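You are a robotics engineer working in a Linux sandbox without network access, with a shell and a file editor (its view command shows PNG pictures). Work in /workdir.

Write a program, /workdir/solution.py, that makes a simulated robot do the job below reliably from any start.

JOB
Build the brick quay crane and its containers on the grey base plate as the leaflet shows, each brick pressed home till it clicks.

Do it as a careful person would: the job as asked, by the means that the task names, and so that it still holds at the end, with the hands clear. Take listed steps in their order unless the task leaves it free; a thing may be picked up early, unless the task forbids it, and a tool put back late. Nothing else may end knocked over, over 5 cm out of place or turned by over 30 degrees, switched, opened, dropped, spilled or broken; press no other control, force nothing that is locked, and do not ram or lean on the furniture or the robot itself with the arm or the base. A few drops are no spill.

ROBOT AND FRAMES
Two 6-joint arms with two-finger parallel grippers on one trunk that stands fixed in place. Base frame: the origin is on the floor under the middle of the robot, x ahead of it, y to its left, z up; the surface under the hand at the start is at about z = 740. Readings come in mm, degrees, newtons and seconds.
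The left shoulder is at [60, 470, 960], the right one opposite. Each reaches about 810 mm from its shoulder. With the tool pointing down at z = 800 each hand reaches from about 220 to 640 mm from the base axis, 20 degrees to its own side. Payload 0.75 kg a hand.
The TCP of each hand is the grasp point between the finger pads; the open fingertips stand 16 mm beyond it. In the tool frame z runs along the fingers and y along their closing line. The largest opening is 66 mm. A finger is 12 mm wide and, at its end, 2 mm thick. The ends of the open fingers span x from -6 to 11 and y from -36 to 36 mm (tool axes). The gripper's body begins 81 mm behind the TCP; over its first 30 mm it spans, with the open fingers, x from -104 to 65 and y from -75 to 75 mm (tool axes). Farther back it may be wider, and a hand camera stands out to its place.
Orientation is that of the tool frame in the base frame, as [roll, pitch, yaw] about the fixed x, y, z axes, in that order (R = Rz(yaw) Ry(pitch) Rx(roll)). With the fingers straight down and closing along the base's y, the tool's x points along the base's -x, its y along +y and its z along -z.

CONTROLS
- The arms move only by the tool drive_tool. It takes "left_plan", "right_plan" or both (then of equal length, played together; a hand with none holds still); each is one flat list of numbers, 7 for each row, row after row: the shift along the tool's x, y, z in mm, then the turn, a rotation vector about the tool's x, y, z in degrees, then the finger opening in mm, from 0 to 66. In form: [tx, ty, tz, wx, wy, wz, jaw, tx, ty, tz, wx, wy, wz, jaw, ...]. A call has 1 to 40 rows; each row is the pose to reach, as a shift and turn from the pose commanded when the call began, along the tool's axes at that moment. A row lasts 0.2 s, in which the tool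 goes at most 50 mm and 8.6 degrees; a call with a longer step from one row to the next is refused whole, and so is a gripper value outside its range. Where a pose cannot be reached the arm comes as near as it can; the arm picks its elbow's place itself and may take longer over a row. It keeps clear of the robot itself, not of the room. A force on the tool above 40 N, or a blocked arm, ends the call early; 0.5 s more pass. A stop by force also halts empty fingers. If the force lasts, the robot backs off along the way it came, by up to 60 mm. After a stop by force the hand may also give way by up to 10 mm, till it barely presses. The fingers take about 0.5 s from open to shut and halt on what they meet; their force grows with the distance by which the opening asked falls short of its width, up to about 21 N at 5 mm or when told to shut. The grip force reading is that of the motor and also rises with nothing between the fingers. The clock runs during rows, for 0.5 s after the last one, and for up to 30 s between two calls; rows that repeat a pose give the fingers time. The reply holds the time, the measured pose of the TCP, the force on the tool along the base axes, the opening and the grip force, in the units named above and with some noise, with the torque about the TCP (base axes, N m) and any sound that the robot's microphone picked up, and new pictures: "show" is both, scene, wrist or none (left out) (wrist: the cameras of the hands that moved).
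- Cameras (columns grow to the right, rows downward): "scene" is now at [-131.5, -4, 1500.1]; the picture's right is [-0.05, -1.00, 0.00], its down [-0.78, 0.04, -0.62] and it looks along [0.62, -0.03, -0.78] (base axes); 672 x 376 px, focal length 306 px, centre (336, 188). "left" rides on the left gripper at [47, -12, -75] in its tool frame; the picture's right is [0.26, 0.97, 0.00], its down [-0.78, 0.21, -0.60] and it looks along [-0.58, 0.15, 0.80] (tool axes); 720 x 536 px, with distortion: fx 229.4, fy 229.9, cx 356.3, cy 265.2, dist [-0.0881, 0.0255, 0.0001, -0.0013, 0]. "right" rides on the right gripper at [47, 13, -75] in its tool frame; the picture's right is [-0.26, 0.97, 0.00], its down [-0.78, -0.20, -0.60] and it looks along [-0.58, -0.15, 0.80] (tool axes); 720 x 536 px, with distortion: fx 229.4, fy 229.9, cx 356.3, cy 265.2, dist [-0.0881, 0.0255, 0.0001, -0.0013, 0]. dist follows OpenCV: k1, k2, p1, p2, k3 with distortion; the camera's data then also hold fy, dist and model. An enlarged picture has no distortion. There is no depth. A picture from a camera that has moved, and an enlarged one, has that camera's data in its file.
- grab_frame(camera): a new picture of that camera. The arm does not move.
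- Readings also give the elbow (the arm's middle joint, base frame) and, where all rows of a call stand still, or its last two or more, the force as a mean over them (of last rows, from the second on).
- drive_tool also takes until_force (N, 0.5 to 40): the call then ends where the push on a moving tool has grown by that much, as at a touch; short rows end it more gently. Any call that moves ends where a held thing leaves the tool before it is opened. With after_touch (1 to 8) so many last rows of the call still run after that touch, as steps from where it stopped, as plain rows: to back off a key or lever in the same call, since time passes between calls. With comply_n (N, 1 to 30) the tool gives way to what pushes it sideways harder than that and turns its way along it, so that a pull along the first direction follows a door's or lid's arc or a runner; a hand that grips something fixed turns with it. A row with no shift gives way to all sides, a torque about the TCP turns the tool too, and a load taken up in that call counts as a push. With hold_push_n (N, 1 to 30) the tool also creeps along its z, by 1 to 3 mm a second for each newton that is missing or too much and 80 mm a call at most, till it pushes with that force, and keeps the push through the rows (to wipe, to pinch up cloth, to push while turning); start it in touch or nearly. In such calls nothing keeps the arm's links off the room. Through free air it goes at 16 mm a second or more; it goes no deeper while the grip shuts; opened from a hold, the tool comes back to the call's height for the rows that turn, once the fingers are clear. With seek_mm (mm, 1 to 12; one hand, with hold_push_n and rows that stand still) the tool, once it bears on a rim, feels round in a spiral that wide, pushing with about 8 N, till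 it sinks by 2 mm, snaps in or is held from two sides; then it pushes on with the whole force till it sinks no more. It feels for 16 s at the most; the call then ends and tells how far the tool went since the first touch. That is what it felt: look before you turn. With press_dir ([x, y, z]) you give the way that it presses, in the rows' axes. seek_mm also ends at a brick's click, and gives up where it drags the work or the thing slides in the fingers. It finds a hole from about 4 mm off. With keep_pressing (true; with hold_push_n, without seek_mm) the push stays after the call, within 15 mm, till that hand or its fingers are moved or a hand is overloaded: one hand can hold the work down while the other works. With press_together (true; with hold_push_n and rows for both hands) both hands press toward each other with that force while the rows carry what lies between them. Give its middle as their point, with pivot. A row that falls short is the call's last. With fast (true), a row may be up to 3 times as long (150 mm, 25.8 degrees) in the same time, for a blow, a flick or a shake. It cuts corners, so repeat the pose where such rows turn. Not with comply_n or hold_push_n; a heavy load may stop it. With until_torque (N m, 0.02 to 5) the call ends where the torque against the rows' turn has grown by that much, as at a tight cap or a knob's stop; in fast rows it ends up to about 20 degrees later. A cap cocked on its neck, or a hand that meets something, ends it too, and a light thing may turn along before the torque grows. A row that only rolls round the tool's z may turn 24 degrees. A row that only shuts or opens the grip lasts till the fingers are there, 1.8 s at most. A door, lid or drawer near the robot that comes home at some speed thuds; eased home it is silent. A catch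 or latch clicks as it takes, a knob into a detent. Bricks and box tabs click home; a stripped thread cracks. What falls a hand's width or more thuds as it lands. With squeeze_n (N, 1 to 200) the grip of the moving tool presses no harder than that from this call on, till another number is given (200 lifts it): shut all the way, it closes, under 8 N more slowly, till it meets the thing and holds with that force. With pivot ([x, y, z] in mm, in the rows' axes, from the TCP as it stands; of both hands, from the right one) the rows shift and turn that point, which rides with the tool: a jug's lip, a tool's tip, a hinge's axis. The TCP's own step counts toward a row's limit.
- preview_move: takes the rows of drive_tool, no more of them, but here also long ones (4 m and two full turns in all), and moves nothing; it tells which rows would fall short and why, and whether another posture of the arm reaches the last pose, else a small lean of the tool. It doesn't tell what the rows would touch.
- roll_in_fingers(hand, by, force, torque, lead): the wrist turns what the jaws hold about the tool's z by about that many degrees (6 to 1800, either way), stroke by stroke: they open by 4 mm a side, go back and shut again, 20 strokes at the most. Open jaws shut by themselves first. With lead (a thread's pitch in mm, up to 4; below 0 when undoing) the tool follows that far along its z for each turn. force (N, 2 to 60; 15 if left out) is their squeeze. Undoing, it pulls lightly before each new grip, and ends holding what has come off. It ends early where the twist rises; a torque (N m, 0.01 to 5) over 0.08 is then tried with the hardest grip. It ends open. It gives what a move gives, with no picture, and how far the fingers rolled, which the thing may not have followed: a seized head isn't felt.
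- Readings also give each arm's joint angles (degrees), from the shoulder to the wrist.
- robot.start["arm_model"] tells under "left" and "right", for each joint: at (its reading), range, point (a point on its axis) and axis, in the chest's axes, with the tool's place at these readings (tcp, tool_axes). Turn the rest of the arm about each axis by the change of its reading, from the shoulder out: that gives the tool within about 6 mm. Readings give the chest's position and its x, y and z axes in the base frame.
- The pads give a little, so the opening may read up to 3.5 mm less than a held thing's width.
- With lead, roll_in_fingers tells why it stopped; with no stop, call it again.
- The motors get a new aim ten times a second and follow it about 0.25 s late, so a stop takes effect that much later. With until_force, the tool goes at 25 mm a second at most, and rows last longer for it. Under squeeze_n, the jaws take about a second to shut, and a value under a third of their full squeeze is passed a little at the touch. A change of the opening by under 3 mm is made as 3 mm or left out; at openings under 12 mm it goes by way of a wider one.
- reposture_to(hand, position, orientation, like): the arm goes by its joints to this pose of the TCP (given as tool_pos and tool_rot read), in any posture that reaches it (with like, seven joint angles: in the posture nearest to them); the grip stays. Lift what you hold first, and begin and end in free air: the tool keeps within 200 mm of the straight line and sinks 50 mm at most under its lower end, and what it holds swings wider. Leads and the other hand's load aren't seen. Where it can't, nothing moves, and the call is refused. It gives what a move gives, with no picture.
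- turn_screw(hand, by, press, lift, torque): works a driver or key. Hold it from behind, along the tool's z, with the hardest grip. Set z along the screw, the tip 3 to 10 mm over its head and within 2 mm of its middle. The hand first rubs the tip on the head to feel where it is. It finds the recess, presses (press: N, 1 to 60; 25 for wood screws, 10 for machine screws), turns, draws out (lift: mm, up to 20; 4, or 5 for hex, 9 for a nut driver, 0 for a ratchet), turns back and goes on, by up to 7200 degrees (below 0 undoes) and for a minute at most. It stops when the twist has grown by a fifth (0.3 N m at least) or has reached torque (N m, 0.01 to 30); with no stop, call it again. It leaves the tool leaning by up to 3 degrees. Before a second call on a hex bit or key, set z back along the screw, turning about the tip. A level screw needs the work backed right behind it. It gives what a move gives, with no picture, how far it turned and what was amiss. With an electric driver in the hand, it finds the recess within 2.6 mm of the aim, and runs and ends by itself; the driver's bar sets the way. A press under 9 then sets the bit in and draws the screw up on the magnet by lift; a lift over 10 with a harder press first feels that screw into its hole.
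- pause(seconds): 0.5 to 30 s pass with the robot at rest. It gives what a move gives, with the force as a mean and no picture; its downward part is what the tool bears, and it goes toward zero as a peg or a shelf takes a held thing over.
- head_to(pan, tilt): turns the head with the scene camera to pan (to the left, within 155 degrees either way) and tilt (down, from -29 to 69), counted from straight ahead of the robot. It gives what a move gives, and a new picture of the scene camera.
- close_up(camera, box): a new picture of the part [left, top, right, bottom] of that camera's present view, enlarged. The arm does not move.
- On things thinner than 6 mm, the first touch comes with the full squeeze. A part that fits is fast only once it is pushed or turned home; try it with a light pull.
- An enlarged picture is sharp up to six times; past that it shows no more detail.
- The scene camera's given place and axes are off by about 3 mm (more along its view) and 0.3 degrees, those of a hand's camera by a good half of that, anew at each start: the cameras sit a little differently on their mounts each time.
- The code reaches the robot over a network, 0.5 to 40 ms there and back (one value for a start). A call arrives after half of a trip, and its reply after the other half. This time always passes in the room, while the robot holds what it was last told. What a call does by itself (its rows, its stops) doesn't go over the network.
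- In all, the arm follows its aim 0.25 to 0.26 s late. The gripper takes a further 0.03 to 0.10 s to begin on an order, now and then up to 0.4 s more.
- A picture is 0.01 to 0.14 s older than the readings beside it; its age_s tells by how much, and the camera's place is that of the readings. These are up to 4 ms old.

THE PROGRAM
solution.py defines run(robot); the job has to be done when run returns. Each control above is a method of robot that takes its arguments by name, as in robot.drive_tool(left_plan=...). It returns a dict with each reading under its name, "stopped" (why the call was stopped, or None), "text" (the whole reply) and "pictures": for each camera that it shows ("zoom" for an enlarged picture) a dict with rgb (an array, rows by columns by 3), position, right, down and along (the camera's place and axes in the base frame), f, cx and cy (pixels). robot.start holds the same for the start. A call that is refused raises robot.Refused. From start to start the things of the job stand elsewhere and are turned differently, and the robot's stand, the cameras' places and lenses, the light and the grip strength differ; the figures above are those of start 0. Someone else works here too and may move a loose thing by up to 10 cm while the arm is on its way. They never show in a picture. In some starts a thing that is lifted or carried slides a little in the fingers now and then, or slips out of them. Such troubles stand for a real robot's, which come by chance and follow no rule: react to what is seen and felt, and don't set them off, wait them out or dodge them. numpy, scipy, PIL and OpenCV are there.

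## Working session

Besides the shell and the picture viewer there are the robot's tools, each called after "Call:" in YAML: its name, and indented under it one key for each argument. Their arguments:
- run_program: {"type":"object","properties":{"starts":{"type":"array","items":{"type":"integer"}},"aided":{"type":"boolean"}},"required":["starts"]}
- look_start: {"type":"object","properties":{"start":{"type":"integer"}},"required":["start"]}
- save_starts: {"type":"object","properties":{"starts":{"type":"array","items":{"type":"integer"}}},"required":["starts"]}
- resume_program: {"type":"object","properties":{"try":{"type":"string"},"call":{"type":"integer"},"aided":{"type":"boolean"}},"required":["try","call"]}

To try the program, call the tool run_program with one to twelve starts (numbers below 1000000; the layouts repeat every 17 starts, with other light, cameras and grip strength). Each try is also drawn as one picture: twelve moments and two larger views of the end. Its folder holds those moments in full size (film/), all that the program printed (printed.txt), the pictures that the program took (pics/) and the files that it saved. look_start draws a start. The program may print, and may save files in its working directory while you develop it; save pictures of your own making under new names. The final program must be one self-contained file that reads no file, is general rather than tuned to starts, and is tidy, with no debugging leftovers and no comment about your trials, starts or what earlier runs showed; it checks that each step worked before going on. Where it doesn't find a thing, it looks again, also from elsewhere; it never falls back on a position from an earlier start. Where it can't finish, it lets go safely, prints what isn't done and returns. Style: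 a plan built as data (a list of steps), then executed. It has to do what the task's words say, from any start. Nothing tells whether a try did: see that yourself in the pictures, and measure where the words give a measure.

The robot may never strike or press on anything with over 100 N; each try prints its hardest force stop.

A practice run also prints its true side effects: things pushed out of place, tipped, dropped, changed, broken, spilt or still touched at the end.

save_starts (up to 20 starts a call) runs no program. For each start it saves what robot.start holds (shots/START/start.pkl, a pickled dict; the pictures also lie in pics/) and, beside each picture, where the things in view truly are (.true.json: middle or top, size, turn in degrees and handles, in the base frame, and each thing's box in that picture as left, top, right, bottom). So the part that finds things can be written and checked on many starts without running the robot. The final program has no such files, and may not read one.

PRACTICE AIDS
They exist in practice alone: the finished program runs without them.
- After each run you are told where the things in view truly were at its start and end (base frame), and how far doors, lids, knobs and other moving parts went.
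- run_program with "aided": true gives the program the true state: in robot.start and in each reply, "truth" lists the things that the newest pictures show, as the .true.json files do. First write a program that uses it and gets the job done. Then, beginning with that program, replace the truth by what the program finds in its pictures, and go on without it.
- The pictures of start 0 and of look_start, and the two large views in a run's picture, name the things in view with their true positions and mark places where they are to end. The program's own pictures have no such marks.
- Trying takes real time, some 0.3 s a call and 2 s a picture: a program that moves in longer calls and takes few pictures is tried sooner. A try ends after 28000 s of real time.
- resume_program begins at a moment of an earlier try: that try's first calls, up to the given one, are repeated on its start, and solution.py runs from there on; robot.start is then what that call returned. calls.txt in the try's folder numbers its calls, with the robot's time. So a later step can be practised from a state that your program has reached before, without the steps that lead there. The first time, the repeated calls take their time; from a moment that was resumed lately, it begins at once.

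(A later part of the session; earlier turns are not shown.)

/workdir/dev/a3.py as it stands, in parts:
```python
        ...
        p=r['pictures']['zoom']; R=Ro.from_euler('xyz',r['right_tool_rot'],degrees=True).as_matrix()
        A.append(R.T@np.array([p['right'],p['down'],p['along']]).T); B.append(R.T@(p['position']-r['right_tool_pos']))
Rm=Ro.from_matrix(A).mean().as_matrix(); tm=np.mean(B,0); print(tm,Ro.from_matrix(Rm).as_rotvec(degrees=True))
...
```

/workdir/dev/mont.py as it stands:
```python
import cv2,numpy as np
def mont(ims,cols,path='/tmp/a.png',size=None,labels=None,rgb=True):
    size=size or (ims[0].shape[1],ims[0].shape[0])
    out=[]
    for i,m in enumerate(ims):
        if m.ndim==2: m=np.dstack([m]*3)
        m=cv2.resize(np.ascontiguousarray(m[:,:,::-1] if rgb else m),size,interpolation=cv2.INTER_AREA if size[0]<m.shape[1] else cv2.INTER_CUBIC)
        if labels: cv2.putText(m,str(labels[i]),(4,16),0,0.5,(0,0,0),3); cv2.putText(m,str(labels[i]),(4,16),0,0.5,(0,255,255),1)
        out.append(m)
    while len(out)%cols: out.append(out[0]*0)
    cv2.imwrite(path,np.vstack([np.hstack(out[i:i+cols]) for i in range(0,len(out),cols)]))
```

View /tmp/a.png

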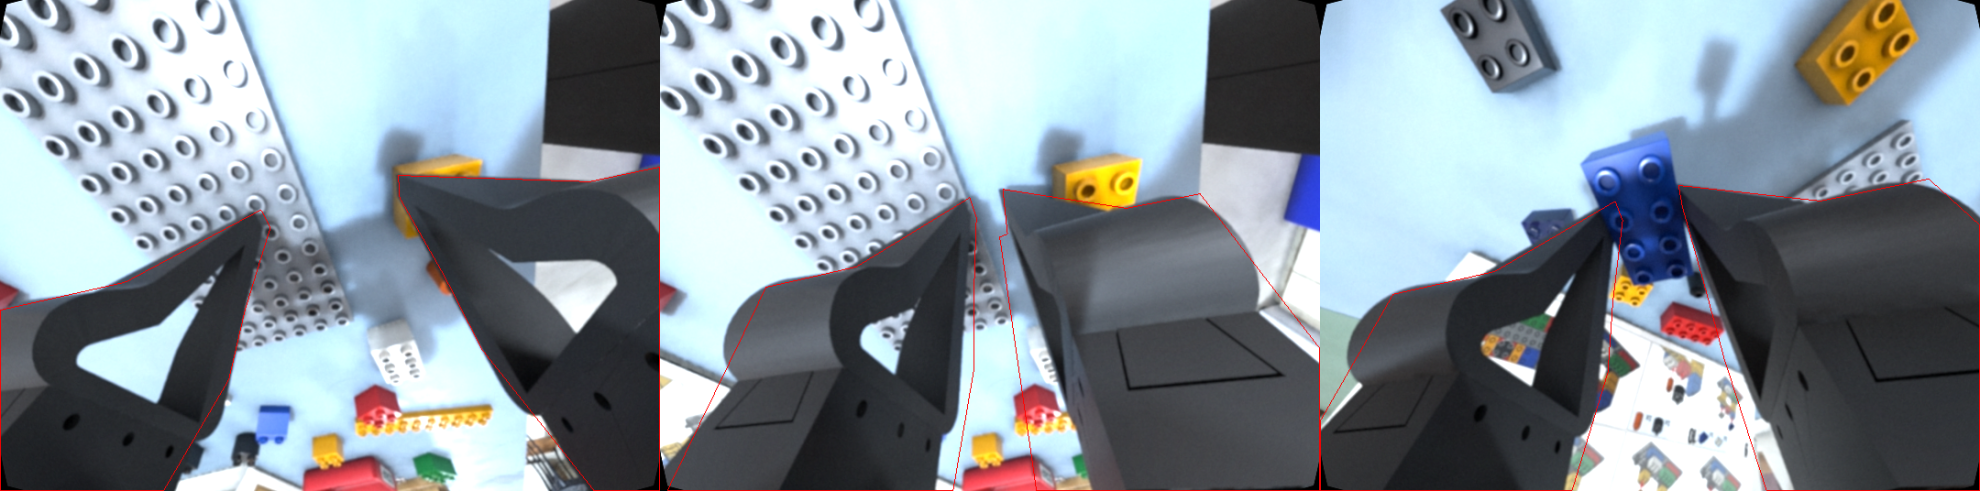

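```bash
mkdir -p /workdir/src; cd /workdir; cat > src/00_head.py <<'EOF'
"""Builds the brick quay crane of the leaflet on the grey base plate.

The head camera finds the loose parts.  The left hand passes what the right one cannot reach; the right hand
builds.  Its camera measures the held brick against the studs below it, by fitting edge models to enlarged
pictures, so the arm's own errors drop out.  Units are mm and degrees; a pose is a 4 x 4 matrix.
"""
from collections import namedtuple
from functools import lru_cache
from itertools import combinations, product

import cv2
import numpy as np
from scipy.optimize import linear_sum_assignment
from scipy.spatial import ConvexHull
from scipy.spatial.transform import Rotation

# ---------------------------------------------------------------------------------------------- the plan

PITCH, BRICK, PLATE = 16.0, 19.2, 6.4
PLAY = 0.1                                      # a body is this much smaller than its cells, on each side
STUD_HEIGHT, STUD_RADIUS, BORE_RADIUS = 4.2, 4.7, 3.0

Kind = namedtuple("Kind", "colour form length width height")
KINDS = {
    "base plate": Kind("grey", "box", 12, 6, PLATE),
    "red 2x4": Kind("red", "box", 4, 2, BRICK),
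    "blue 2x4": Kind("blue", "box", 4, 2, BRICK),
    "green 2x4": Kind("green", "box", 4, 2, BRICK),
    "white 2x3": Kind("white", "box", 3, 2, BRICK),
    "black 2x2": Kind("black", "box", 2, 2, BRICK),
    "yellow 2x2": Kind("yellow", "box", 2, 2, BRICK),
    "blue 2x2": Kind("blue", "box", 2, 2, BRICK),
    "red 2x2": Kind("red", "box", 2, 2, BRICK),
    "clear 2x2": Kind("clear", "box", 2, 2, BRICK),
    "yellow beam": Kind("yellow", "box", 10, 2, PLATE),
    "white roof": Kind("white", "box", 2, 2, PLATE),
    "blue slope": Kind("blue", "slope", 2, 2, BRICK),
    "black drum": Kind("black", "round", 2, 2, BRICK),
    "black bollard": Kind("black", "round", 1, 1, BRICK),
    "orange lamp": Kind("orange", "round", 1, 1, BRICK),
}

# Columns count from the left and rows from the front of the leaflet's view from above; both name a part's
# first stud.  The level is the height of its foot over the base plate's face.
Step = namedtuple("Step", "panel kind column row level")
BEAM_TOP = 3 * BRICK + PLATE
PLAN = [
    Step(2, "red 2x4", 1, 0, 0),
    Step(2, "blue 2x4", 7, 0, 0),
    Step(2, "black bollard", 11, 4, 0),
    Step(3, "black 2x2", 1, 4, 0),
    Step(3, "black 2x2", 7, 4, 0),
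    Step(4, "green 2x4", 2, 0, BRICK),
    Step(4, "white 2x3", 7, 0, BRICK),
    Step(5, "yellow 2x2", 1, 4, BRICK),
    Step(5, "yellow 2x2", 7, 4, BRICK),
    Step(6, "yellow 2x2", 1, 4, 2 * BRICK),
    Step(6, "yellow 2x2", 7, 4, 2 * BRICK),
    Step(7, "yellow beam", 1, 4, 3 * BRICK),
    Step(8, "blue 2x2", 1, 4, BEAM_TOP),
    Step(8, "red 2x2", 4, 4, BEAM_TOP),
    Step(8, "clear 2x2", 7, 4, BEAM_TOP),
    Step(9, "white roof", 7, 4, BEAM_TOP + BRICK),
    Step(9, "blue slope", 1, 4, BEAM_TOP + BRICK),
    Step(10, "black drum", 4, 4, BEAM_TOP + BRICK),
    Step(10, "orange lamp", 7, 4, BEAM_TOP + BRICK + PLATE),
]


EOF
cat > src/10_geometry.py <<'EOF'
# ---------------------------------------------------------------------------------------------- poses

def pose(position=(0, 0, 0), rotation=np.eye(3)):
    matrix = np.eye(4)
    matrix[:3, :3], matrix[:3, 3] = rotation, position
    return matrix


def turn(x=0.0, y=0.0, z=0.0):
    """The rotation matrix of a rotation vector."""
    return Rotation.from_rotvec([x, y, z], degrees=True).as_matrix()


def rotvec(matrix):
    return Rotation.from_matrix(matrix[:3, :3]).as_rotvec(degrees=True)


def inverse(matrix):
    rotation = matrix[:3, :3].T
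    return pose(-rotation @ matrix[:3, 3], rotation)


def apply(matrix, points):
    return np.asarray(points, float) @ matrix[:3, :3].T + matrix[:3, 3]


def yaw_of(matrix):
    return np.degrees(np.arctan2(matrix[1, 0], matrix[0, 0]))


def tilt_of(matrix):
    return np.degrees(np.arccos(np.clip(matrix[2, 2], -1, 1)))


def norm(vectors):
    return np.linalg.norm(vectors, axis=-1)


def ring(count):
    """Level unit vectors, evenly round."""
    angles = np.arange(count) * 2 * np.pi / count
    return np.c_[np.cos(angles), np.sin(angles), np.zeros(count)]


# ---------------------------------------------------------------------------------------------- shapes

UP = np.array([0.0, 0.0, 1.0])


class Shape:
    """A rigid body made of convex blocks and upright cylinders, with points along its edges.

    A row of `edges` holds a point, the edge's direction there and, on a stud's rim, the normal of the wall.
    """

    def __init__(self):
        self.blocks, self.cylinders, self.barrels, self.hulls = [], [], [], []
        self.edges = np.zeros((0, 9))

    def add_edge(self, points, directions, walls=(0, 0, 0)):
        columns = np.broadcast_arrays(points, directions, walls)
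        self.edges = np.vstack([self.edges, np.hstack(columns)])

    def add_block(self, corners):
        corners = np.array(corners, float)
        faces = np.unique(ConvexHull(corners).equations.round(6), axis=0)
        self.blocks.append(faces)
        self.hulls.append(corners)
        on_face = np.abs(corners @ faces[:, :3].T + faces[:, 3]) < 1e-3
        for i, j in combinations(range(len(corners)), 2):
            if (on_face[i] & on_face[j]).sum() == 2:
                span = corners[j] - corners[i]
                shares = np.linspace(0, 1, int(norm(span) / 1.6) + 2)[1:-1, None]
                self.add_edge(corners[i] + shares * span, span / norm(span))

    def add_barrel(self, foot, radius, height):
        self.cylinders.append([*foot, radius, height])
        self.barrels.append((foot, radius, height))
        out = ring(int(radius * 5))
        self.hulls.append(np.vstack([foot + radius * out, foot + radius * out + height * UP]))
        for level in (0, height):
            self.add_edge(foot + radius * out + level * UP, np.cross(UP, out))

    def add_stud(self, foot):
        self.cylinders.append([*foot, STUD_RADIUS, STUD_HEIGHT])
        for radius, count, side in ((STUD_RADIUS, 16, 1), (BORE_RADIUS, 12, -1)):
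            out = ring(count)
            self.add_edge(foot + radius * out + STUD_HEIGHT * UP, np.cross(UP, out), side * out)

    def add_part(self, name, foot):
        kind = KINDS[name]
        x, y = half_size(name) - PLAY
        if kind.form == "round":
            self.add_barrel(foot, x, kind.height)
        else:
            section = [(-x, 0), (x, 0), (x, kind.height)]
            section += [(0, kind.height), (-x, SLOPE_LIP)] if kind.form == "slope" else [(-x, kind.height)]
            self.add_block([foot + (along, across, up) for along, up in section for across in (-y, y)])
        for column, row in product(range(kind.form == "slope", kind.length), range(kind.width)):
            self.add_stud(foot + np.r_[(np.array([column, row]) + 0.5) * PITCH - half_size(name), kind.height])

    def edges_from(self, eye):
        """The edges, together with the outlines that round bodies show to this eye."""
        rows = [self.edges]
        for foot, radius, height in self.barrels:
            towards = (eye - foot) * (1, 1, 0)
            angle = np.degrees(np.arccos(min(1.0, radius / norm(towards))))
            for side, level in product((-1, 1), np.arange(1, height - 0.5, 1.2)):
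                point = foot + turn(z=side * angle) @ towards * radius / norm(towards) + level * UP
                rows.append([np.r_[point, UP, 0, 0, 0]])
        return np.vstack(rows)

    def hides(self, eye, points, margin=-0.02):
        """Which of the points the body, grown by the margin, hides from the eye."""
        rays = points - eye
        hidden = np.zeros(len(points), bool)
        for faces in self.blocks:
            rate = rays @ faces[:, :3].T + 1e-12
            crossing = (margin - faces[:, :3] @ eye - faces[:, 3]) / rate
            enters, leaves = np.where(rate < 0, crossing, 0).max(1), np.where(rate > 0, crossing, 1).min(1)
            hidden |= enters < leaves
        if self.cylinders:
            x, y, z, radius, height = np.array(self.cylinders, np.float32).T
            offset, flat = np.array([x - eye[0], y - eye[1]], np.float32), rays[:, :2].astype(np.float32)
            square = (flat ** 2).sum(1, keepdims=True) + 1e-6
            nearest = flat @ offset / square
            spread = nearest ** 2 - ((offset ** 2).sum(0) - (radius + margin) ** 2) / square
            ray, hit = np.nonzero(spread > 0)
            nearest, spread = nearest[ray, hit], np.sqrt(spread[ray, hit])
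            levels = (np.array([z[hit] - margin, z[hit] + height[hit] + margin]) - eye[2]) / (rays[ray, 2] + 1e-9)
            enters, leaves = np.maximum(nearest - spread, levels.min(0)), np.minimum(nearest + spread, levels.max(0))
            hidden[ray[enters < np.minimum(leaves, 1)]] = True
        return hidden


def half_size(name):
    return np.array([KINDS[name].length, KINDS[name].width]) * PITCH / 2


def seat_of(step):
    """Where the middle of a step's foot belongs, in the frame of the base plate's foot."""
    corner = np.array([step.column, step.row]) * PITCH - half_size("base plate")
    return np.r_[corner + half_size(step.kind), PLATE + step.level]


@lru_cache(maxsize=None)
def shape_of(name, built=()):
    """A part with its foot at the origin; the base plate comes with the steps that are built on it."""
    shape = Shape()
    shape.add_part(name, np.zeros(3))
    for step in built:
        shape.add_part(step.kind, seat_of(step))
    return shape


FINGER_SECTIONS = [(16, -3, 8.5, 2), (-31, -7, 16, 29), (-52, -10, 30, 27), (-70, -5, 25, 25)]     # z, x from, to, thick


@lru_cache(maxsize=None)
def finger_shape(gap):
    """The two fingers in the tool frame."""
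    shape = Shape()
    for side, pair in product((-1, 1), zip(FINGER_SECTIONS, FINGER_SECTIONS[1:])):
        shape.add_block([(x, side * (gap / 2 + y), z) for z, *xs, thick in pair for x in xs for y in (0, thick)])
    return shape


EOF
sed -i 's/^STUD_HEIGHT, STUD_RADIUS, BORE_RADIUS = .*/&\nSLOPE_LIP = 3.4/' src/00_head.py
cat > src/20_fit.py <<'EOF'
# ---------------------------------------------------------------------------------------------- edge fitting

class Picture:
    """An undistorted picture and the pose that its camera was read at."""

    def __init__(self, data):
        self.f, self.centre = data["f"], np.array([data["cx"], data["cy"]])
        self.pose = pose(data["position"], np.array([data["right"], data["down"], data["along"]]).T)
        self.rgb = np.ascontiguousarray(data["rgb"], np.uint8)
        if data.get("dist") is not None:
            lens = np.array([[self.f, 0, data["cx"]], [0, data["fy"], data["cy"]], [0, 0, 1]])
            plain = np.array([[self.f, 0, data["cx"]], [0, self.f, data["cy"]], [0, 0, 1]])
            self.rgb = cv2.undistort(self.rgb, lens, np.array(data["dist"], float), None, plain)
        self.size = np.array(self.rgb.shape[1::-1])
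        self.tone = np.log(cv2.GaussianBlur(self.rgb.astype(np.float32), (0, 0), 0.7) + 25)

    def project(self, points):
        """Pixels of points that are given in the camera's frame."""
        return points[..., :2] / np.maximum(points[..., 2:], 1.0) * self.f + self.centre

    def shows(self, pixels, border=3):
        return ((pixels >= border) & (pixels <= self.size - 1 - border)).all(-1)


def sample(image, pixels):
    """The image's values at a two-dimensional array of pixels."""
    return cv2.remap(image, pixels.astype(np.float32), None, cv2.INTER_LINEAR, borderMode=cv2.BORDER_REPLICATE)


def visible_edges(picture, shape, seen_at, screens=()):
    """The edge points that the picture shows.  All poses, those of the (shape, pose) screens too, are the camera's."""
    eye = inverse(seen_at)[:3, 3]
    edges = shape.edges_from(eye)
    points = apply(seen_at, edges[:, :3])
    keep = picture.shows(picture.project(points), 5) & (points[:, 2] > 10)
    for screen, at in screens:
        keep[keep] = ~screen.hides(inverse(at)[:3, 3], apply(inverse(at), points[keep]), margin=1.0)
    edges = edges[keep]
    return edges[~shape.hides(eye, edges[:, :3])]


def edge_profiles(picture, edges, seen_at, reach):
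    """Each edge point's pixel and normal, and the picture's contrast along that normal, in half pixels."""
    points = apply(seen_at, edges[:, :3])
    pixels = picture.project(points)
    along = picture.project(points + 0.1 * edges[:, 3:6] @ seen_at[:3, :3].T) - pixels
    along /= norm(along)[:, None] + 1e-9
    normals = along[:, ::-1] * (-1, 1)
    offsets = np.arange(-reach - 1, reach + 1.25, 0.5)
    line = pixels[:, None] + offsets[:, None] * normals[:, None]
    tones = sum(sample(picture.tone, line + aside * along[:, None]) for aside in (-1.2, 0, 1.2)) / 3
    change = tones[:, 2:] - tones[:, :-2]
    contrast = norm(change) / np.sqrt(3)
    # A stud's wall is darker than its top, so there the contrast has a sign.
    walls = edges[:, 6:] @ seen_at[:3, :3].T
    faces_us = (walls * points).sum(1) < 0
    sign = np.sign(((picture.project(points + 0.1 * walls) - pixels) * normals).sum(1))
    contrast[faces_us] = np.maximum(-sign[:, None] * change.mean(2), 0)[faces_us]
    return pixels, normals, offsets[1:-1], contrast


def edge_peaks(offsets, contrast):
    """Where each profile has its peaks, and how much each counts (0 where there is none)."""
    before, here, after = contrast[:, :-2], contrast[:, 1:-1], contrast[:, 2:]
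    places = offsets[1:-1] + 0.25 * np.clip((after - before) / np.maximum(2 * here - before - after, 1e-6), -1, 1)
    return places, np.where((here >= before) & (here > after), here ** 2 / (here ** 2 + 0.025 ** 2), 0)


Fit = namedtuple("Fit", "pose score count")


def fit_shape(picture, shape, guess, screens=(), widths=(4, 2.5, 1.5, 1), slack=(20, 20, 20, 10, 10, 10)):
    """Moves the shape, from a guess in the camera's frame, until its edges lie on those of the picture.

    The widths are those of the search, in pixels, round by round.  The slack tells how far the guess may be off,
    along and about the shape's own axes.  The score is the share of the visible edge that was found.
    """
    seen_at, moved, score, edges = guess, np.zeros(6), 0.0, ()
    stiffness = 1 / np.square(slack)
    for width in widths:
        edges = visible_edges(picture, shape, seen_at, screens)
        if len(edges) < 20:
            return Fit(seen_at, 0.0, len(edges))
        pixels, normals, offsets, contrast = edge_profiles(picture, edges, seen_at, np.ceil(2.2 * width))
        places, worth = edge_peaks(offsets, contrast)
        rows = np.arange(len(edges))
        for spread in width * np.array([1, 1, 0.85, 0.7, 0.6]):
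            points = apply(seen_at, edges[:, :3])
            misses = places - ((picture.project(points) - pixels) * normals).sum(1)[:, None]
            weights = worth * np.exp(-0.5 * (misses / spread) ** 2)
            best = weights.argmax(1)
            miss, weight = misses[rows, best], weights[rows, best]
            pull = np.c_[normals, -(normals * points[:, :2]).sum(1) / points[:, 2]] * picture.f / points[:, 2:]
            pull = pull @ seen_at[:3, :3]
            slopes = np.c_[pull, np.radians(np.cross(edges[:, :3], pull))]
            weighted = slopes.T * weight / (2 * spread) ** 2
            step = np.linalg.solve(weighted @ slopes + np.diag(stiffness), weighted @ miss - stiffness * moved)
            seen_at, moved, score = seen_at @ pose(step[:3], turn(*step[3:])), moved + step, weight.mean()
    return Fit(seen_at, score, len(edges))


EOF
cat > dev/load.py <<'EOF'
import glob,sys,pickle,time,json,os
sys.path.insert(0,'/workdir/dev')
from mont import mont
for _f in sorted(glob.glob('/workdir/src/*.py')): exec(compile(open(_f).read(),_f,'exec'))
np.set_printoptions(precision=2,suppress=True,linewidth=200)
MR=pose([46.62,11.65,-76.15],turn(-25.64,-33.38,100.82))
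def draw(pic,items,scale=2,screens=(),crop=None,gain=1):
    im=cv2.resize(np.clip(pic.rgb*float(gain),0,255).astype(np.uint8),None,fx=scale,fy=scale,interpolation=cv2.INTER_CUBIC); allp=[]
    for it in items:
        sh,T=it[:2]; e=visible_edges(pic,sh,T,it[2] if len(it)>2 else screens)
        px=(pic.project(apply(T,e[:,:3]))+.5)*scale-.5; allp.append(px)
        for p in px: cv2.circle(im,(int(round(p[0])),int(round(p[1]))),1 if scale>=2 else 0,(255,0,255),-1)
    if crop:
        a=np.vstack(allp); c=(a.min(0)+a.max(0))/2 if len(a) else np.array([100,100]); h=int(max(np.ptp(a,axis=0))*crop) if len(a) else 100
        im=cv2.getRectSubPix(im,(h,h),(float(int(c[0])),float(int(c[1]))))
    return im
def six(T): return np.r_[T[:3,3],rotvec(T)]
EOF
cat > dev/t1.py <<'EOF'
exec(open('dev/load.py').read())
L=pickle.load(open('runs/005_start0/log.pkl','rb'))
P=[(t,Picture(list(r['pictures'].values())[0]),r) for t,n,k,r in L if r.get('pictures')]
def tp(r,n):
    t=[t for t in r['truth'] if n in t['name']][0]; return pose(t['centre'][:2]+[t['centre'][2]-(11.7 if t['size'][2]>20 else 5)],turn(z=t['yaw']))
out=[]
for i in (1,2,4,6,7,8,9,11,12,13):
    t,pic,r=P[i]; gap=66 if i<4 else 31
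    fing=[(finger_shape(gap),inverse(MR))]
    g=inverse(pic.pose)@tp(r,'blue two-by-four'); t0=time.time()
    f=fit_shape(pic,shape_of('blue 2x4'),g,fing,widths=(8,6,4,2.5,1.5,1))
    print(t,round(f.score,2),f.count,six(inverse(g)@f.pose),round(time.time()-t0,2),'in tool',six(MR@f.pose)[:3]); items=[(shape_of('blue 2x4'),f.pose,fing)]
    if i>=7:
        g=inverse(pic.pose)@tp(r,'base'); sc=fing+[(shape_of('blue 2x4'),f.pose)]; t0=time.time()
        f2=fit_shape(pic,shape_of('base plate'),g,sc,widths=(8,6,4,2.5,1.5,1)); items.append((shape_of('base plate'),f2.pose,sc))
        print('    plate',round(f2.score,2),f2.count,six(inverse(g)@f2.pose),round(time.time()-t0,2),'rel',six(inverse(f2.pose)@f.pose))
    if i in (6,8): out.append(draw(pic,items,crop=1.1))
mont(out,2,size=(900,900))
EOF
python3 dev/t1.py
```

```text
mid 0.66 381 [-0.15 -0.96  0.95 -0.24 -0.37  0.73] 0.05 in tool [-0.66 -1.79 65.83]
midz 0.63 381 [ 0.26 -0.71  1.36 -0.12 -0.85  0.85] 0.03 in tool [-1.21 -1.55 64.97]
closed 0.62 342 [-0.57 -0.08  2.18  0.49 -0.83  0.22] 0.03 in tool [-0.82 -0.94 19.22]
heldz 0.55 339 [-0.24 -0.15  3.38  0.41 -0.75  1.4 ] 0.03 in tool [-0.88 -0.84 18.91]
over 0.55 342 [ 0.56 -0.34  3.34 -0.22 -1.75  0.31] 0.03 in tool [-0.78 -0.93 19.  ]
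    plate 0.45 1188 [ 1.15  0.34  3.25 -0.37 -0.75  0.36] 0.12 rel [-44.87  28.15  30.16   0.15  -1.    -0.05]
overz 0.55 340 [ 0.56 -0.26  3.71 -0.45 -1.8   0.47] 0.03 in tool [-0.77 -0.85 18.63]
    plate 0.43 1158 [ 1.12  0.48  3.02 -0.64 -0.55  0.35] 0.11 rel [-44.94  27.94  30.73   0.18  -1.26   0.11]
over 0.57 341 [ 0.29  0.46  3.33  0.4  -1.52  0.53] 0.03 in tool [-0.82 -0.7  18.96]
    plate 0.45 1185 [ 0.58  0.37  3.06 -0.41 -0.8   0.34] 0.11 rel [-48.94  31.45  25.48   0.81  -0.73   0.18]
touch 0.57 340 [-0.15  0.21  2.76  1.03 -1.9   0.55] 0.03 in tool [-0.71 -0.38 18.73]
    plate 0.45 1181 [ 0.66  0.35  3.28 -0.34 -0.8   0.35] 0.11 rel [-47.48  31.49  23.63   1.36  -1.11   0.19]
seek 0.54 344 [ 0.39 -0.49  3.41 -0.3  -1.26  0.82] 0.03 in tool [-0.46 -0.93 18.19]
    plate 0.43 1229 [-0.13  0.52  3.35 -0.43 -0.81  1.31] 0.11 rel [-45.73  30.45  11.23   0.1   -0.45  -1.5 ]
done 0.6 366 [ 0.13  0.5   3.11  0.75 -0.87  0.42] 0.03 in tool [-7.32 -3.87 47.55]
    plate 0.47 1510 [ 0.39  0.38  3.56 -0.25 -0.75  1.11] 0.12 rel [-45.7   32.58  10.59   0.98  -0.14  -1.7 ]
```

View /tmp/a.png

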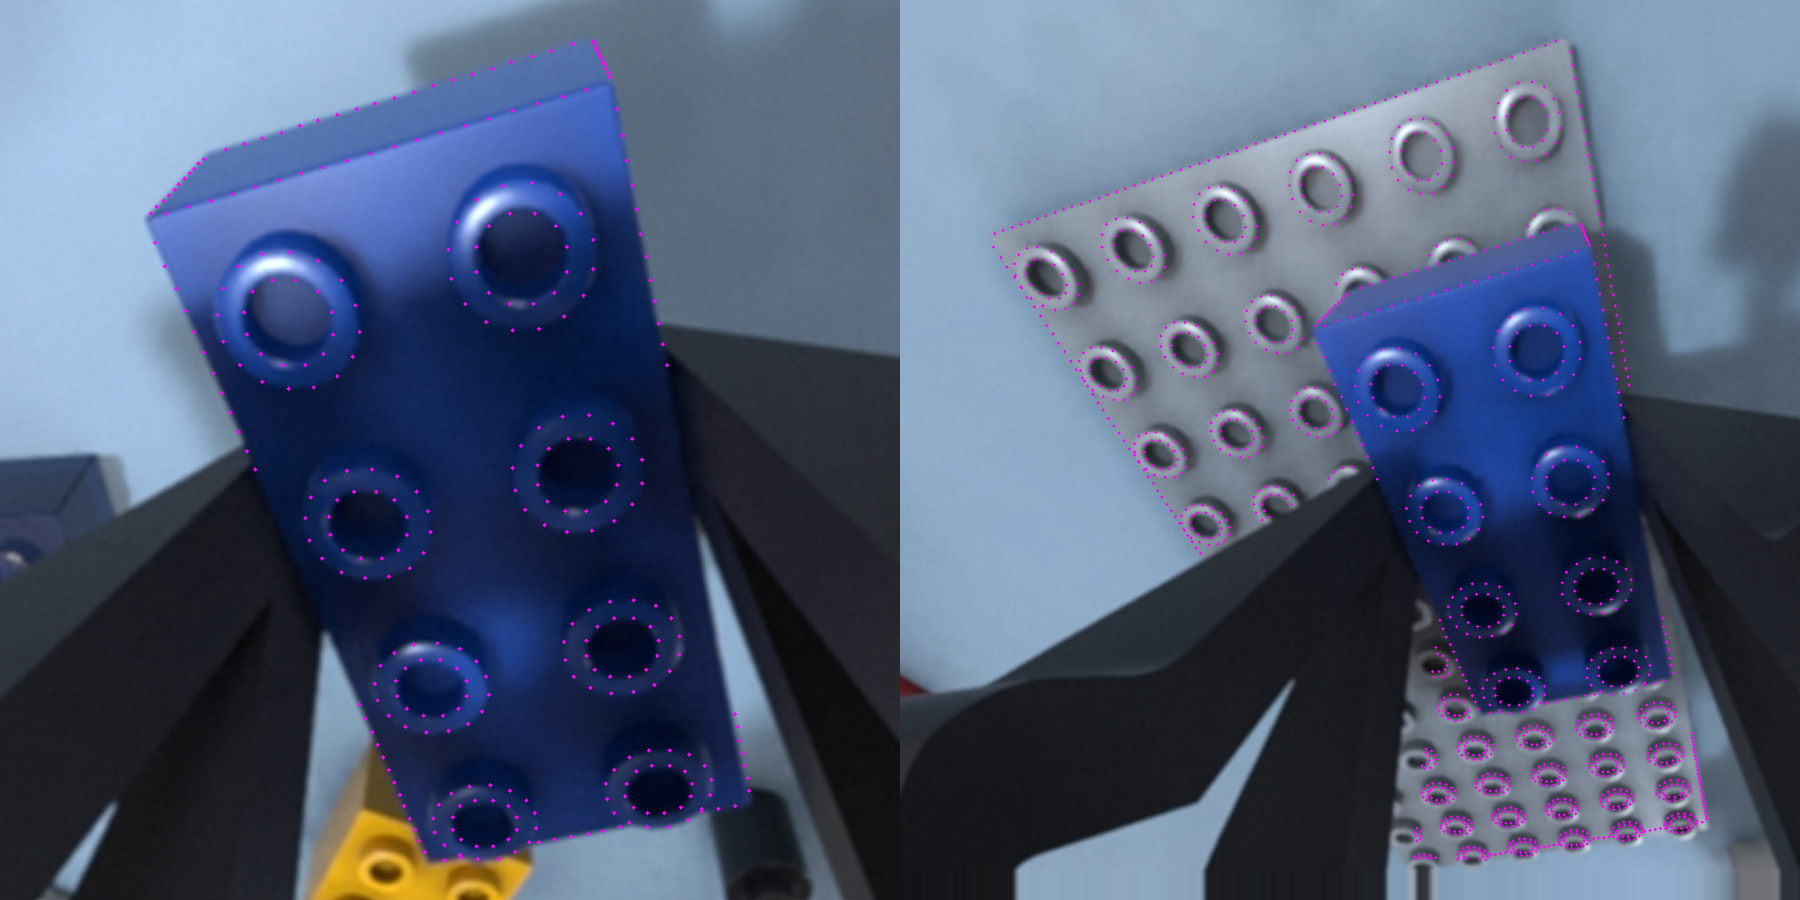

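```bash
cd /workdir; cat > dev/t2.py <<'EOF'
exec(open('dev/load.py').read())
D=[]
L=pickle.load(open('runs/005_start0/log.pkl','rb'))
P=[(t,Picture(list(r['pictures'].values())[0]),r) for t,n,k,r in L if r.get('pictures')]
def tp(r,n):
    t=[t for t in r['truth'] if n in t['name']][0]; return pose(t['centre'][:2]+[t['centre'][2]-(11.7 if t['size'][2]>20 else 5)],turn(z=t['yaw']))
for i in (2,6,8,13):
    t,pic,r=P[i]; fing=[(finger_shape(66 if i<4 else 31),inverse(MR))]
    f=fit_shape(pic,shape_of('blue 2x4'),inverse(pic.pose)@tp(r,'blue two-by-four'),fing,widths=(8,6,4,2.5,1.5,1)); D.append((pic,'blue 2x4',f.pose,fing))
for run,T in (('007_start0',pose([414,-85,742],turn(z=83))),('007_start2',pose([418,-75,742],turn(z=86))),('006_start0',pose([414,-85,742],turn(z=83)))):
    L=pickle.load(open(f'runs/{run}/log.pkl','rb'))
    Q=[r for t,n,k,r in L if n=='q']
    fing=[(finger_shape(32 if '006' in run else 66),inverse(MR))]
    for r in (Q[0],Q[-1]):
        pic=Picture(r['pictures']['zoom']); f=fit_shape(pic,shape_of('base plate'),inverse(pic.pose)@T,fing,widths=(12,8,6,4,2.5,1.5,1)); print(run,f.score,six(inverse(T)@pic.pose@f.pose))
    D.append((pic,'base plate',f.pose,fing))
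for t,n,k,r in L:
    if t=='z6' and k['box'][0]==150: D.append((Picture(r['pictures']['zoom']),'base plate',f.pose,fing))
def ev():
    shape_of.cache_clear()
    return np.array([fit_shape(p,shape_of(n),T,s,widths=(2,1.5,1)).score for p,n,T,s in D])
for it in range(2):
  for name,vals in (('STUD_RADIUS',[4.4,4.5,4.6,4.7,4.8,4.9]),('BORE_RADIUS',[2.6,2.7,2.8,2.9,3,3.1]),('STUD_HEIGHT',[3.6,3.8,4,4.2,4.4,4.6]),('PLAY',[0,.1,.2,.3])):
    res=[]
    for v in vals: globals()[name]=v; res.append(ev())
    res=np.array(res); globals()[name]=vals[res.mean(1).argmax()]
    print(name,vals,res.mean(1)*100,np.array(vals)[res.argmax(0)])
EOF
python3 dev/t2.py; python3 -c "
exec(open('dev/load.py').read())
d=pickle.load(open('shots/0/start.pkl','rb'))
def ray(c,u,v):
    p=d['pictures'][c]; K=np.array([[p['f'],0,p['cx']],[0,p.get('fy',p['f']),p['cy']],[0,0,1]])
    x=cv2.undistortPoints(np.array([[[u,v]]],float),K,p.get('dist',np.zeros(5)))[0,0]
    r=p['right']*x[0]+p['down']*x[1]+p['along']; return p['position'],r/norm(r)
def tri(*rs):
    A=sum(np.eye(3)-np.outer(r,r) for o,r in rs); return np.linalg.solve(A,sum((np.eye(3)-np.outer(r,r))@o for o,r in rs))
print(tri(ray('scene',300,57),ray('right',510,477)),tri(ray('scene',433,54),ray('right',257,483)))
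o,r=ray('scene',306,151); print(o+r*(740-o[2])/r[2])
"
```

```text
007_start0 0.5810090689406462 [ 1.41 -0.23  0.97  0.16 -1.11  0.48]
007_start0 0.5681834055137568 [ 1.29 -0.33  0.33  0.23 -1.08  0.46]
007_start2 0.1665704788242405 [ 1.88 -2.27 -6.42 -0.89  2.15 -2.24]
007_start2 0.17950454774645058 [ 2.35 -0.53 -2.36  0.    3.9  -2.32]
006_start0 0.5780221746135957 [ 0.91  0.03  0.97  0.08 -0.99  0.4 ]
006_start0 0.49363925967311406 [ 1.31  0.15  0.96  0.11 -1.19  0.4 ]
STUD_RADIUS [4.4, 4.5, 4.6, 4.7, 4.8, 4.9] [42.73 46.78 49.93 49.08 47.1  42.83] [4.6 4.7 4.7 4.8 4.6 4.7 4.6 4.6]
BORE_RADIUS [2.6, 2.7, 2.8, 2.9, 3, 3.1] [50.97 52.8  53.37 55.41 49.93 46.66] [2.8 2.8 2.8 2.6 2.8 3.1 2.8 2.9]
STUD_HEIGHT [3.6, 3.8, 4, 4.2, 4.4, 4.6] [53.91 54.46 54.98 55.41 55.46 55.29] [4.  4.2 4.6 3.6 4.2 3.6 3.6 4.4]
PLAY [0, 0.1, 0.2, 0.3] [53.83 55.46 56.59 57.16] [0.3 0.3 0.3 0.3 0.2 0.1 0.3 0. ]
STUD_RADIUS [4.4, 4.5, 4.6, 4.7, 4.8, 4.9] [45.86 51.18 57.16 54.61 50.43 46.95] [4.6 4.7 4.7 4.7 4.6 4.5 4.6 4.6]
BORE_RADIUS [2.6, 2.7, 2.8, 2.9, 3, 3.1] [53.14 55.06 55.51 57.16 51.12 47.25] [2.8 2.8 2.8 2.6 2.8 2.8 2.8 2.9]
STUD_HEIGHT [3.6, 3.8, 4, 4.2, 4.4, 4.6] [56.21 56.91 57.41 57.42 57.16 56.47] [3.8 4.2 4.6 3.6 4.  3.8 3.8 4.4]
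PLAY [0, 0.1, 0.2, 0.3] [53.47 55.41 56.75 57.42] [0.3 0.3 0.3 0.3 0.2 0.  0.3 0. ]
[ 769.11   63.79 1014.41] [ 802.29 -363.34 1000.59]
[644.03  60.14 740.  ]
```

```bash
cd /workdir; sed -i 's/^STUD_HEIGHT, STUD_RADIUS, BORE_RADIUS = .*/STUD_HEIGHT, STUD_RADIUS, BORE_RADIUS = 4.0, 4.62, 2.85/; s/^PLAY = 0.1 /PLAY = 0.25/' src/00_head.py
cat > src/40_arm.py <<'EOF'
# ---------------------------------------------------------------------------------------------- the arms

class Trouble(Exception):
    """A step went otherwise than planned."""


class Rig:
    """The robot and its newest readings."""

    def __init__(self, robot):
        self.robot, self.readings = robot, robot.start

    def call(self, control, **arguments):
        try:
            reply = getattr(self.robot, control)(**arguments)
        except self.robot.Refused as refusal:
            raise Trouble(f"{control} was refused: {refusal}") from refusal
        if "right_tool_pos" in reply:
            self.readings = reply
        return reply

    def close_up(self, camera, box):
        return Picture(self.call("close_up", camera=camera, box=[int(round(v)) for v in box])["pictures"]["zoom"])


DOWN = np.diag([-1.0, 1.0, -1.0])               # the tool's axes with the fingers down
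TRAVEL_HEIGHT = 935.0
UPPER_ARM_OFFSET = 11.2                         # the upper arm leans this much more than its joint reads
ROW_TURN = 7.5


class Arm:
    """One arm.  Its `aim` is the commanded pose, its `pose` the one that the motors read."""

    def __init__(self, rig, side):
        self.rig, self.side = rig, side
        start = rig.robot.start
        model = start["arm_model"][side]
        points = np.array(list(model["point"]) + [model["tcp"]]) + start["chest position"]
        self.shoulder = points[1]
        self.lengths = norm(np.diff(points[1::2], axis=0))
        self.ranges = np.delete(np.array(model["range"], float), 2, axis=0)
        self.ranges[1:3] += [[UPPER_ARM_OFFSET], [-UPPER_ARM_OFFSET]]
        self.aim, self.jaw = self.pose, self.gap

    def read(self, name):
        return np.array(self.rig.readings[f"{self.side}_{name}"], float)

    @property
    def pose(self):
        return pose(self.read("tool_pos"), Rotation.from_euler("xyz", self.read("tool_rot"), degrees=True).as_matrix())

    @property
    def gap(self):
        return float(np.clip(self.read("finger_gap"), 0, 66))

    def wrist(self, tool):
        return tool[:3, 3] - self.lengths[2] * tool[:3, 2] - self.shoulder

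    def joints(self, tool):
        upper, fore, _ = self.lengths
        wrist = self.wrist(tool)
        elbow = np.arccos(np.clip((wrist @ wrist - upper ** 2 - fore ** 2) / (2 * upper * fore), -1, 1))
        lean = np.arctan2(norm(wrist[:2]), wrist[2]) - np.arctan2(fore * np.sin(elbow), upper + fore * np.cos(elbow))
        swing = np.arctan2(wrist[1], wrist[0])
        hand = Rotation.from_euler("ZY", [swing, lean + elbow]).as_matrix().T @ tool[:3, :3]
        bends = np.arctan2(hand[1, 2], hand[0, 2]), np.arccos(np.clip(hand[2, 2], -1, 1)), np.arctan2(hand[2, 1], -hand[2, 0])
        return np.degrees([swing, lean, elbow, *bends])

    def tool(self, joints):
        upper = Rotation.from_euler("ZY", joints[:2], degrees=True).as_matrix()
        fore = upper @ turn(y=joints[2])
        hand = fore @ Rotation.from_euler("ZYZ", joints[3:], degrees=True).as_matrix()
        return pose(self.shoulder + self.lengths @ [upper[:, 2], fore[:, 2], hand[:, 2]], hand)

    def reaches(self, tool, spare=3.0):
        joints = self.joints(tool)
        return joints[2] > 14 + spare and (np.abs(joints - self.ranges.mean(1)) < np.ptp(self.ranges, axis=1) / 2 - spare).all()

    def drawn_in(self, tool, reach=590.0):
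        """The pose, shifted level toward the shoulder as far as it takes to be within easy reach."""
        wrist = self.wrist(tool)
        excess = max(0.0, norm(wrist[:2]) - np.sqrt(reach ** 2 - wrist[2] ** 2))
        return pose(-excess * wrist * (1, 1, 0) / norm(wrist[:2])) @ tool

    def play(self, poses, **options):
        """Plays the poses as the rows of one call."""
        rows = [np.r_[shift[:3, 3], rotvec(shift), self.jaw] for shift in inverse(self.aim) @ np.array(poses)]
        reply = self.rig.call("drive_tool", **{f"{self.side}_plan": np.ravel(rows).tolist()}, **options)
        self.aim = poses[-1]
        if reply["stopped"]:
            self.aim = self.pose
            raise Trouble(f"the {self.side} arm {reply['stopped']}")
        return reply

    def move(self, *waypoints, pace=40.0, rest=0):
        """Takes the aim through the waypoints, at most `pace` mm a row, and stays for `rest` rows."""
        poses, last = [], self.aim
        for waypoint in waypoints:
            shift, spin = waypoint[:3, 3] - last[:3, 3], rotvec(waypoint @ inverse(last))
            count = int(max(norm(shift) / pace, norm(spin) / ROW_TURN)) + 1
            poses += [pose(last[:3, 3] + share * shift, turn(*share * spin) @ last[:3, :3])
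                      for share in np.arange(1, count + 1) / count]
            last = waypoint
        poses += [last] * rest
        for first in range(0, len(poses), 20):
            reply = self.play(poses[first:first + 20])
        return reply

    def travel(self, goal):
        """Rises, swings across at a height that clears the work, and comes down to the goal."""
        ends = [self.drawn_in(pose([0, 0, max(0.0, TRAVEL_HEIGHT - tool[2, 3])]) @ tool) for tool in (self.aim, goal)]
        first, last = map(self.joints, ends)
        count = int(np.abs((last - first) / [3.5, 4, 5, 5, 5, 5]).max()) + 1
        across = []
        for share in np.arange(1, count) / count:
            tool = self.tool(first + share * (last - first))
            tool[2, 3] = ends[0][2, 3] + share * (ends[1][2, 3] - ends[0][2, 3])
            across.append(self.drawn_in(tool))
        self.move(ends[0], *across, ends[1], goal, rest=1)

    def set_jaw(self, opening):
        self.jaw = float(opening)
        return self.move(self.aim, rest=1)


EOF
cat > dev/dlog.py <<'EOF'

# ---- dev logging
import pickle as _pk, time as _time
np.set_printoptions(precision=2,suppress=True,linewidth=220)
_LOG=[]
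_call0=Rig.call
def _call(self,control,**a):
    r=_call0(self,control,**a)
    e={k:v for k,v in r.items() if k not in('pictures','text')}
    e['extra']=[l for l in r['text'].split('\n') if not l.startswith(('left_','right_','chest','head pan','t:','left joints','right joints','truth')) and 'times;' not in l]
    if e['extra']: print('   >>',len(_LOG)+1,e['extra'])
    e['pictures']={c:{k:v for k,v in p.items() if k!='rgb'} for c,p in r.get('pictures',{}).items()}
    e['control']=control; e['args']=a; e['notes']={}
    _LOG.append(e); self.last=r
    return r
Rig.call=_call
def note(**k): _LOG[-1]['notes'].update(k)
def dump(): _pk.dump(_LOG,open('log.pkl','wb'))
def six(T): return np.r_[T[:3,3],rotvec(T)]
EOF
cat > dev/e5.py <<'EOF'
def run(robot):
    rig=Rig(robot); arms={s:Arm(rig,s) for s in ('left','right')}
    rng=np.random.default_rng(int(robot.start['left_tool_pos'][0]*10))
    try:
        park={s:pose([330,sg*470,1090],DOWN) for s,sg in (('left',1),('right',-1))}
        for s in arms: arms[s].travel(park[s])
        r=rig.call('head_to',pan=-3,tilt=50); wide=Picture(r['pictures']['scene']); note(wide=1)
        things={}
        def shot(P,f=1300):
            c=wide.project(apply(inverse(wide.pose),P)); h=wide.size/2*wide.f/f
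            rig.close_up('scene',[*(c-h),*(c+h)])
        for x in (345,590):
            for y in (-370,-50,270):
                shot([x,y,750]); note(scan=1)
                for t in rig.last['truth']: things[(t['name'],tuple(t['centre']))]=t
        shot([720,-220,850],1500); note(leaf=1)
        T=list(things.values()); print(len(T)); note(things=T)
        for side in ('right','left'):
            arm=arms[side]; other=arms['left' if side=='right' else 'right']
            for t in T:
                c=np.array(t['centre'])
                if norm(c-arm.shoulder)>norm(c-other.shoulder) and 'base' not in t['name']: continue
                d=(c-arm.shoulder)[:2]; az=np.degrees(np.arctan2(d[1],d[0]))
                lean=np.degrees(np.arcsin(np.clip((norm(d)-570)/200,0,.7)))
                yaw=az+rng.uniform(-100,100)*(1 if lean<10 else .3)
                R=turn(z=az)@turn(y=-lean)@turn(z=yaw-az)@DOWN
                G=pose([c[0],c[1],765]-R[:,2]*rng.uniform(65,85),R)
                arm.travel(arm.drawn_in(G))
                rig.close_up(side,[120,0,600,357]); note(hand=side,thing=t,gap=arm.gap,tool=arm.pose)
            arm.travel(park[side])
    finally: dump()
EOF
cat src/*.py dev/dlog.py dev/e5.py > solution.py
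```

```text
(no output)
```

Call:
run_program:
  starts: [2,10,4]
  aided: true

```text
start 2: the program ran to its end; ended at 111 s after 54 calls; force stops 0; side effects: none; picture: runs/009_start2/film.png
truly, at the start (base frame, mm): grey base plate middle [418.0, -75.0, 745.0], turned 86.0 degrees; red two-by-four brick middle [531.0, -79.0, 752.0], turned 104.0 degrees; blue two-by-four brick middle [530.0, -309.0, 752.0], turned -93.0 degrees; black round brick middle [343.0, 62.0, 752.0], turned 38.0 degrees; black two-by-two brick middle [306.0, -8.0, 752.0], turned -138.0 degrees; black two-by-two brick middle [328.0, -186.0, 752.0], turned -174.0 degrees; green two-by-four brick middle [362.0, 368.0, 752.0], turned 14.0 degrees; white two-by-three brick middle [576.0, 95.0, 752.0], turned -155.0 degrees; yellow two-by-two brick middle [384.0, -211.0, 752.0], turned 151.0 degrees; yellow two-by-two brick middle [551.0, -190.0, 752.0], turned 169.0 degrees; yellow two-by-two brick middle [442.0, -285.0, 752.0], turned -33.0 degrees; yellow two-by-two brick middle [393.0, -378.0, 752.0], turned 51.0 degrees; yellow two-by-ten building plate middle [495.0, 184.0, 745.0], turned -94.0 degrees; blue two-by-two brick middle [585.0, -280.0, 752.0], turned 138.0 degrees; red two-by-two brick middle [403.0, 275.0, 752.0], turned -30.0 degrees; clear blue two-by-two brick middle [473.0, -407.0, 752.0], turned 106.0 degrees
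truly, at the end (base frame, mm): grey base plate middle [418.0, -75.0, 745.0], turned 86.0 degrees; red two-by-four brick middle [531.0, -79.0, 752.0], turned 104.0 degrees; blue two-by-four brick middle [530.0, -309.0, 752.0], turned -93.0 degrees; black round brick middle [343.0, 62.0, 752.0], turned 38.0 degrees; black two-by-two brick middle [306.0, -8.0, 752.0], turned -138.0 degrees; black two-by-two brick middle [328.0, -186.0, 752.0], turned -174.0 degrees; green two-by-four brick middle [362.0, 368.0, 752.0], turned 14.0 degrees; white two-by-three brick middle [576.0, 95.0, 752.0], turned -155.0 degrees; yellow two-by-two brick middle [384.0, -211.0, 752.0], turned 151.0 degrees; yellow two-by-two brick middle [551.0, -190.0, 752.0], turned 169.0 degrees; yellow two-by-two brick middle [442.0, -285.0, 752.0], turned -33.0 degrees; yellow two-by-two brick middle [393.0, -378.0, 752.0], turned 51.0 degrees; yellow two-by-ten building plate middle [495.0, 184.0, 745.0], turned -94.0 degrees; blue two-by-two brick middle [585.0, -280.0, 752.0], turned 138.0 degrees; red two-by-two brick middle [403.0, 275.0, 752.0], turned -30.0 degrees; clear blue two-by-two brick middle [473.0, -407.0, 752.0], turned 106.0 degrees
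16

start 10: the program ran to its end; ended at 110 s after 58 calls; force stops 0; side effects: none; picture: runs/009_start10/film.png
truly, at the start (base frame, mm): grey base plate middle [453.0, -17.0, 745.0], turned 95.0 degrees; red two-by-four brick middle [601.0, 45.0, 752.0], turned 59.0 degrees; blue two-by-four brick middle [417.0, -231.0, 752.0], turned -67.0 degrees; black round brick middle [713.0, 234.0, 752.0], turned 151.0 degrees; black two-by-two brick middle [341.0, 115.0, 752.0], turned 11.0 degrees; black two-by-two brick middle [546.0, -261.0, 752.0], turned -11.0 degrees; green two-by-four brick middle [385.0, 333.0, 752.0], turned 151.0 degrees; white two-by-three brick middle [555.0, 203.0, 752.0], turned 94.0 degrees; yellow two-by-two brick middle [521.0, -182.0, 752.0], turned 15.0 degrees; yellow two-by-two brick middle [550.0, -60.0, 752.0], turned -157.0 degrees; yellow two-by-two brick middle [358.0, -106.0, 752.0], turned 75.0 degrees; yellow two-by-two brick middle [336.0, -19.0, 752.0], turned 172.0 degrees; yellow two-by-ten building plate middle [488.0, 226.0, 745.0], turned -100.0 degrees; blue two-by-two brick middle [616.0, -168.0, 752.0], turned 85.0 degrees; red two-by-two brick middle [614.0, 200.0, 752.0], turned 141.0 degrees; clear blue two-by-two brick middle [612.0, -71.0, 752.0], turned -26.0 degrees
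truly, at the end (base frame, mm): grey base plate middle [453.0, -17.0, 745.0], turned 95.0 degrees; red two-by-four brick middle [601.0, 45.0, 752.0], turned 59.0 degrees; blue two-by-four brick middle [417.0, -231.0, 752.0], turned -67.0 degrees; black round brick middle [713.0, 234.0, 752.0], turned 151.0 degrees; black two-by-two brick middle [341.0, 115.0, 752.0], turned 11.0 degrees; black two-by-two brick middle [546.0, -261.0, 752.0], turned -11.0 degrees; green two-by-four brick middle [385.0, 333.0, 752.0], turned 151.0 degrees; white two-by-three brick middle [555.0, 203.0, 752.0], turned 94.0 degrees; yellow two-by-two brick middle [521.0, -182.0, 752.0], turned 15.0 degrees; yellow two-by-two brick middle [550.0, -60.0, 752.0], turned -157.0 degrees; yellow two-by-two brick middle [358.0, -106.0, 752.0], turned 75.0 degrees; yellow two-by-two brick middle [336.0, -19.0, 752.0], turned 172.0 degrees; yellow two-by-ten building plate middle [488.0, 226.0, 745.0], turned -100.0 degrees; blue two-by-two brick middle [616.0, -168.0, 752.0], turned 85.0 degrees; red two-by-two brick middle [614.0, 200.0, 752.0], turned 141.0 degrees; clear blue two-by-two brick middle [612.0, -71.0, 752.0], turned -26.0 degrees
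16

start 4: the program ran to its end; ended at 100 s after 54 calls; force stops 0; side effects: none; picture: runs/009_start4/film.png
truly, at the start (base frame, mm): grey base plate middle [511.0, -122.0, 745.0], turned -58.0 degrees; red two-by-four brick middle [577.0, -286.0, 752.0], turned 88.0 degrees; blue two-by-four brick middle [343.0, -72.0, 752.0], turned -68.0 degrees; black round brick middle [627.0, 137.0, 752.0], turned -139.0 degrees; black two-by-two brick middle [345.0, -199.0, 752.0], turned -66.0 degrees; black two-by-two brick middle [312.0, -256.0, 752.0], turned 10.0 degrees; green two-by-four brick middle [330.0, 170.0, 752.0], turned -68.0 degrees; white two-by-three brick middle [341.0, 86.0, 752.0], turned 1.0 degrees; yellow two-by-two brick middle [576.0, 23.0, 752.0], turned -9.0 degrees; yellow two-by-two brick middle [455.0, -282.0, 752.0], turned 95.0 degrees; yellow two-by-two brick middle [276.0, -70.0, 752.0], turned -144.0 degrees; yellow two-by-two brick middle [564.0, -436.0, 752.0], turned -26.0 degrees; yellow two-by-ten building plate middle [441.0, 158.0, 745.0], turned -114.0 degrees; blue two-by-two brick middle [307.0, -353.0, 752.0], turned -145.0 degrees; red two-by-two brick middle [528.0, 99.0, 752.0], turned 175.0 degrees; clear blue two-by-two brick middle [456.0, -382.0, 752.0], turned 112.0 degrees
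truly, at the end (base frame, mm): grey base plate middle [511.0, -122.0, 745.0], turned -58.0 degrees; red two-by-four brick middle [577.0, -286.0, 752.0], turned 88.0 degrees; blue two-by-four brick middle [343.0, -72.0, 752.0], turned -68.0 degrees; black round brick middle [627.0, 137.0, 752.0], turned -139.0 degrees; black two-by-two brick middle [345.0, -199.0, 752.0], turned -66.0 degrees; black two-by-two brick middle [312.0, -256.0, 752.0], turned 10.0 degrees; green two-by-four brick middle [330.0, 170.0, 752.0], turned -68.0 degrees; white two-by-three brick middle [341.0, 86.0, 752.0], turned 1.0 degrees; yellow two-by-two brick middle [576.0, 23.0, 752.0], turned -9.0 degrees; yellow two-by-two brick middle [455.0, -282.0, 752.0], turned 95.0 degrees; yellow two-by-two brick middle [276.0, -70.0, 752.0], turned -144.0 degrees; yellow two-by-two brick middle [564.0, -436.0, 752.0], turned -26.0 degrees; yellow two-by-ten building plate middle [441.0, 158.0, 745.0], turned -114.0 degrees; blue two-by-two brick middle [307.0, -353.0, 752.0], turned -145.0 degrees; red two-by-two brick middle [528.0, 99.0, 752.0], turned 175.0 degrees; clear blue two-by-two brick middle [456.0, -382.0, 752.0], turned 112.0 degrees
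16
```

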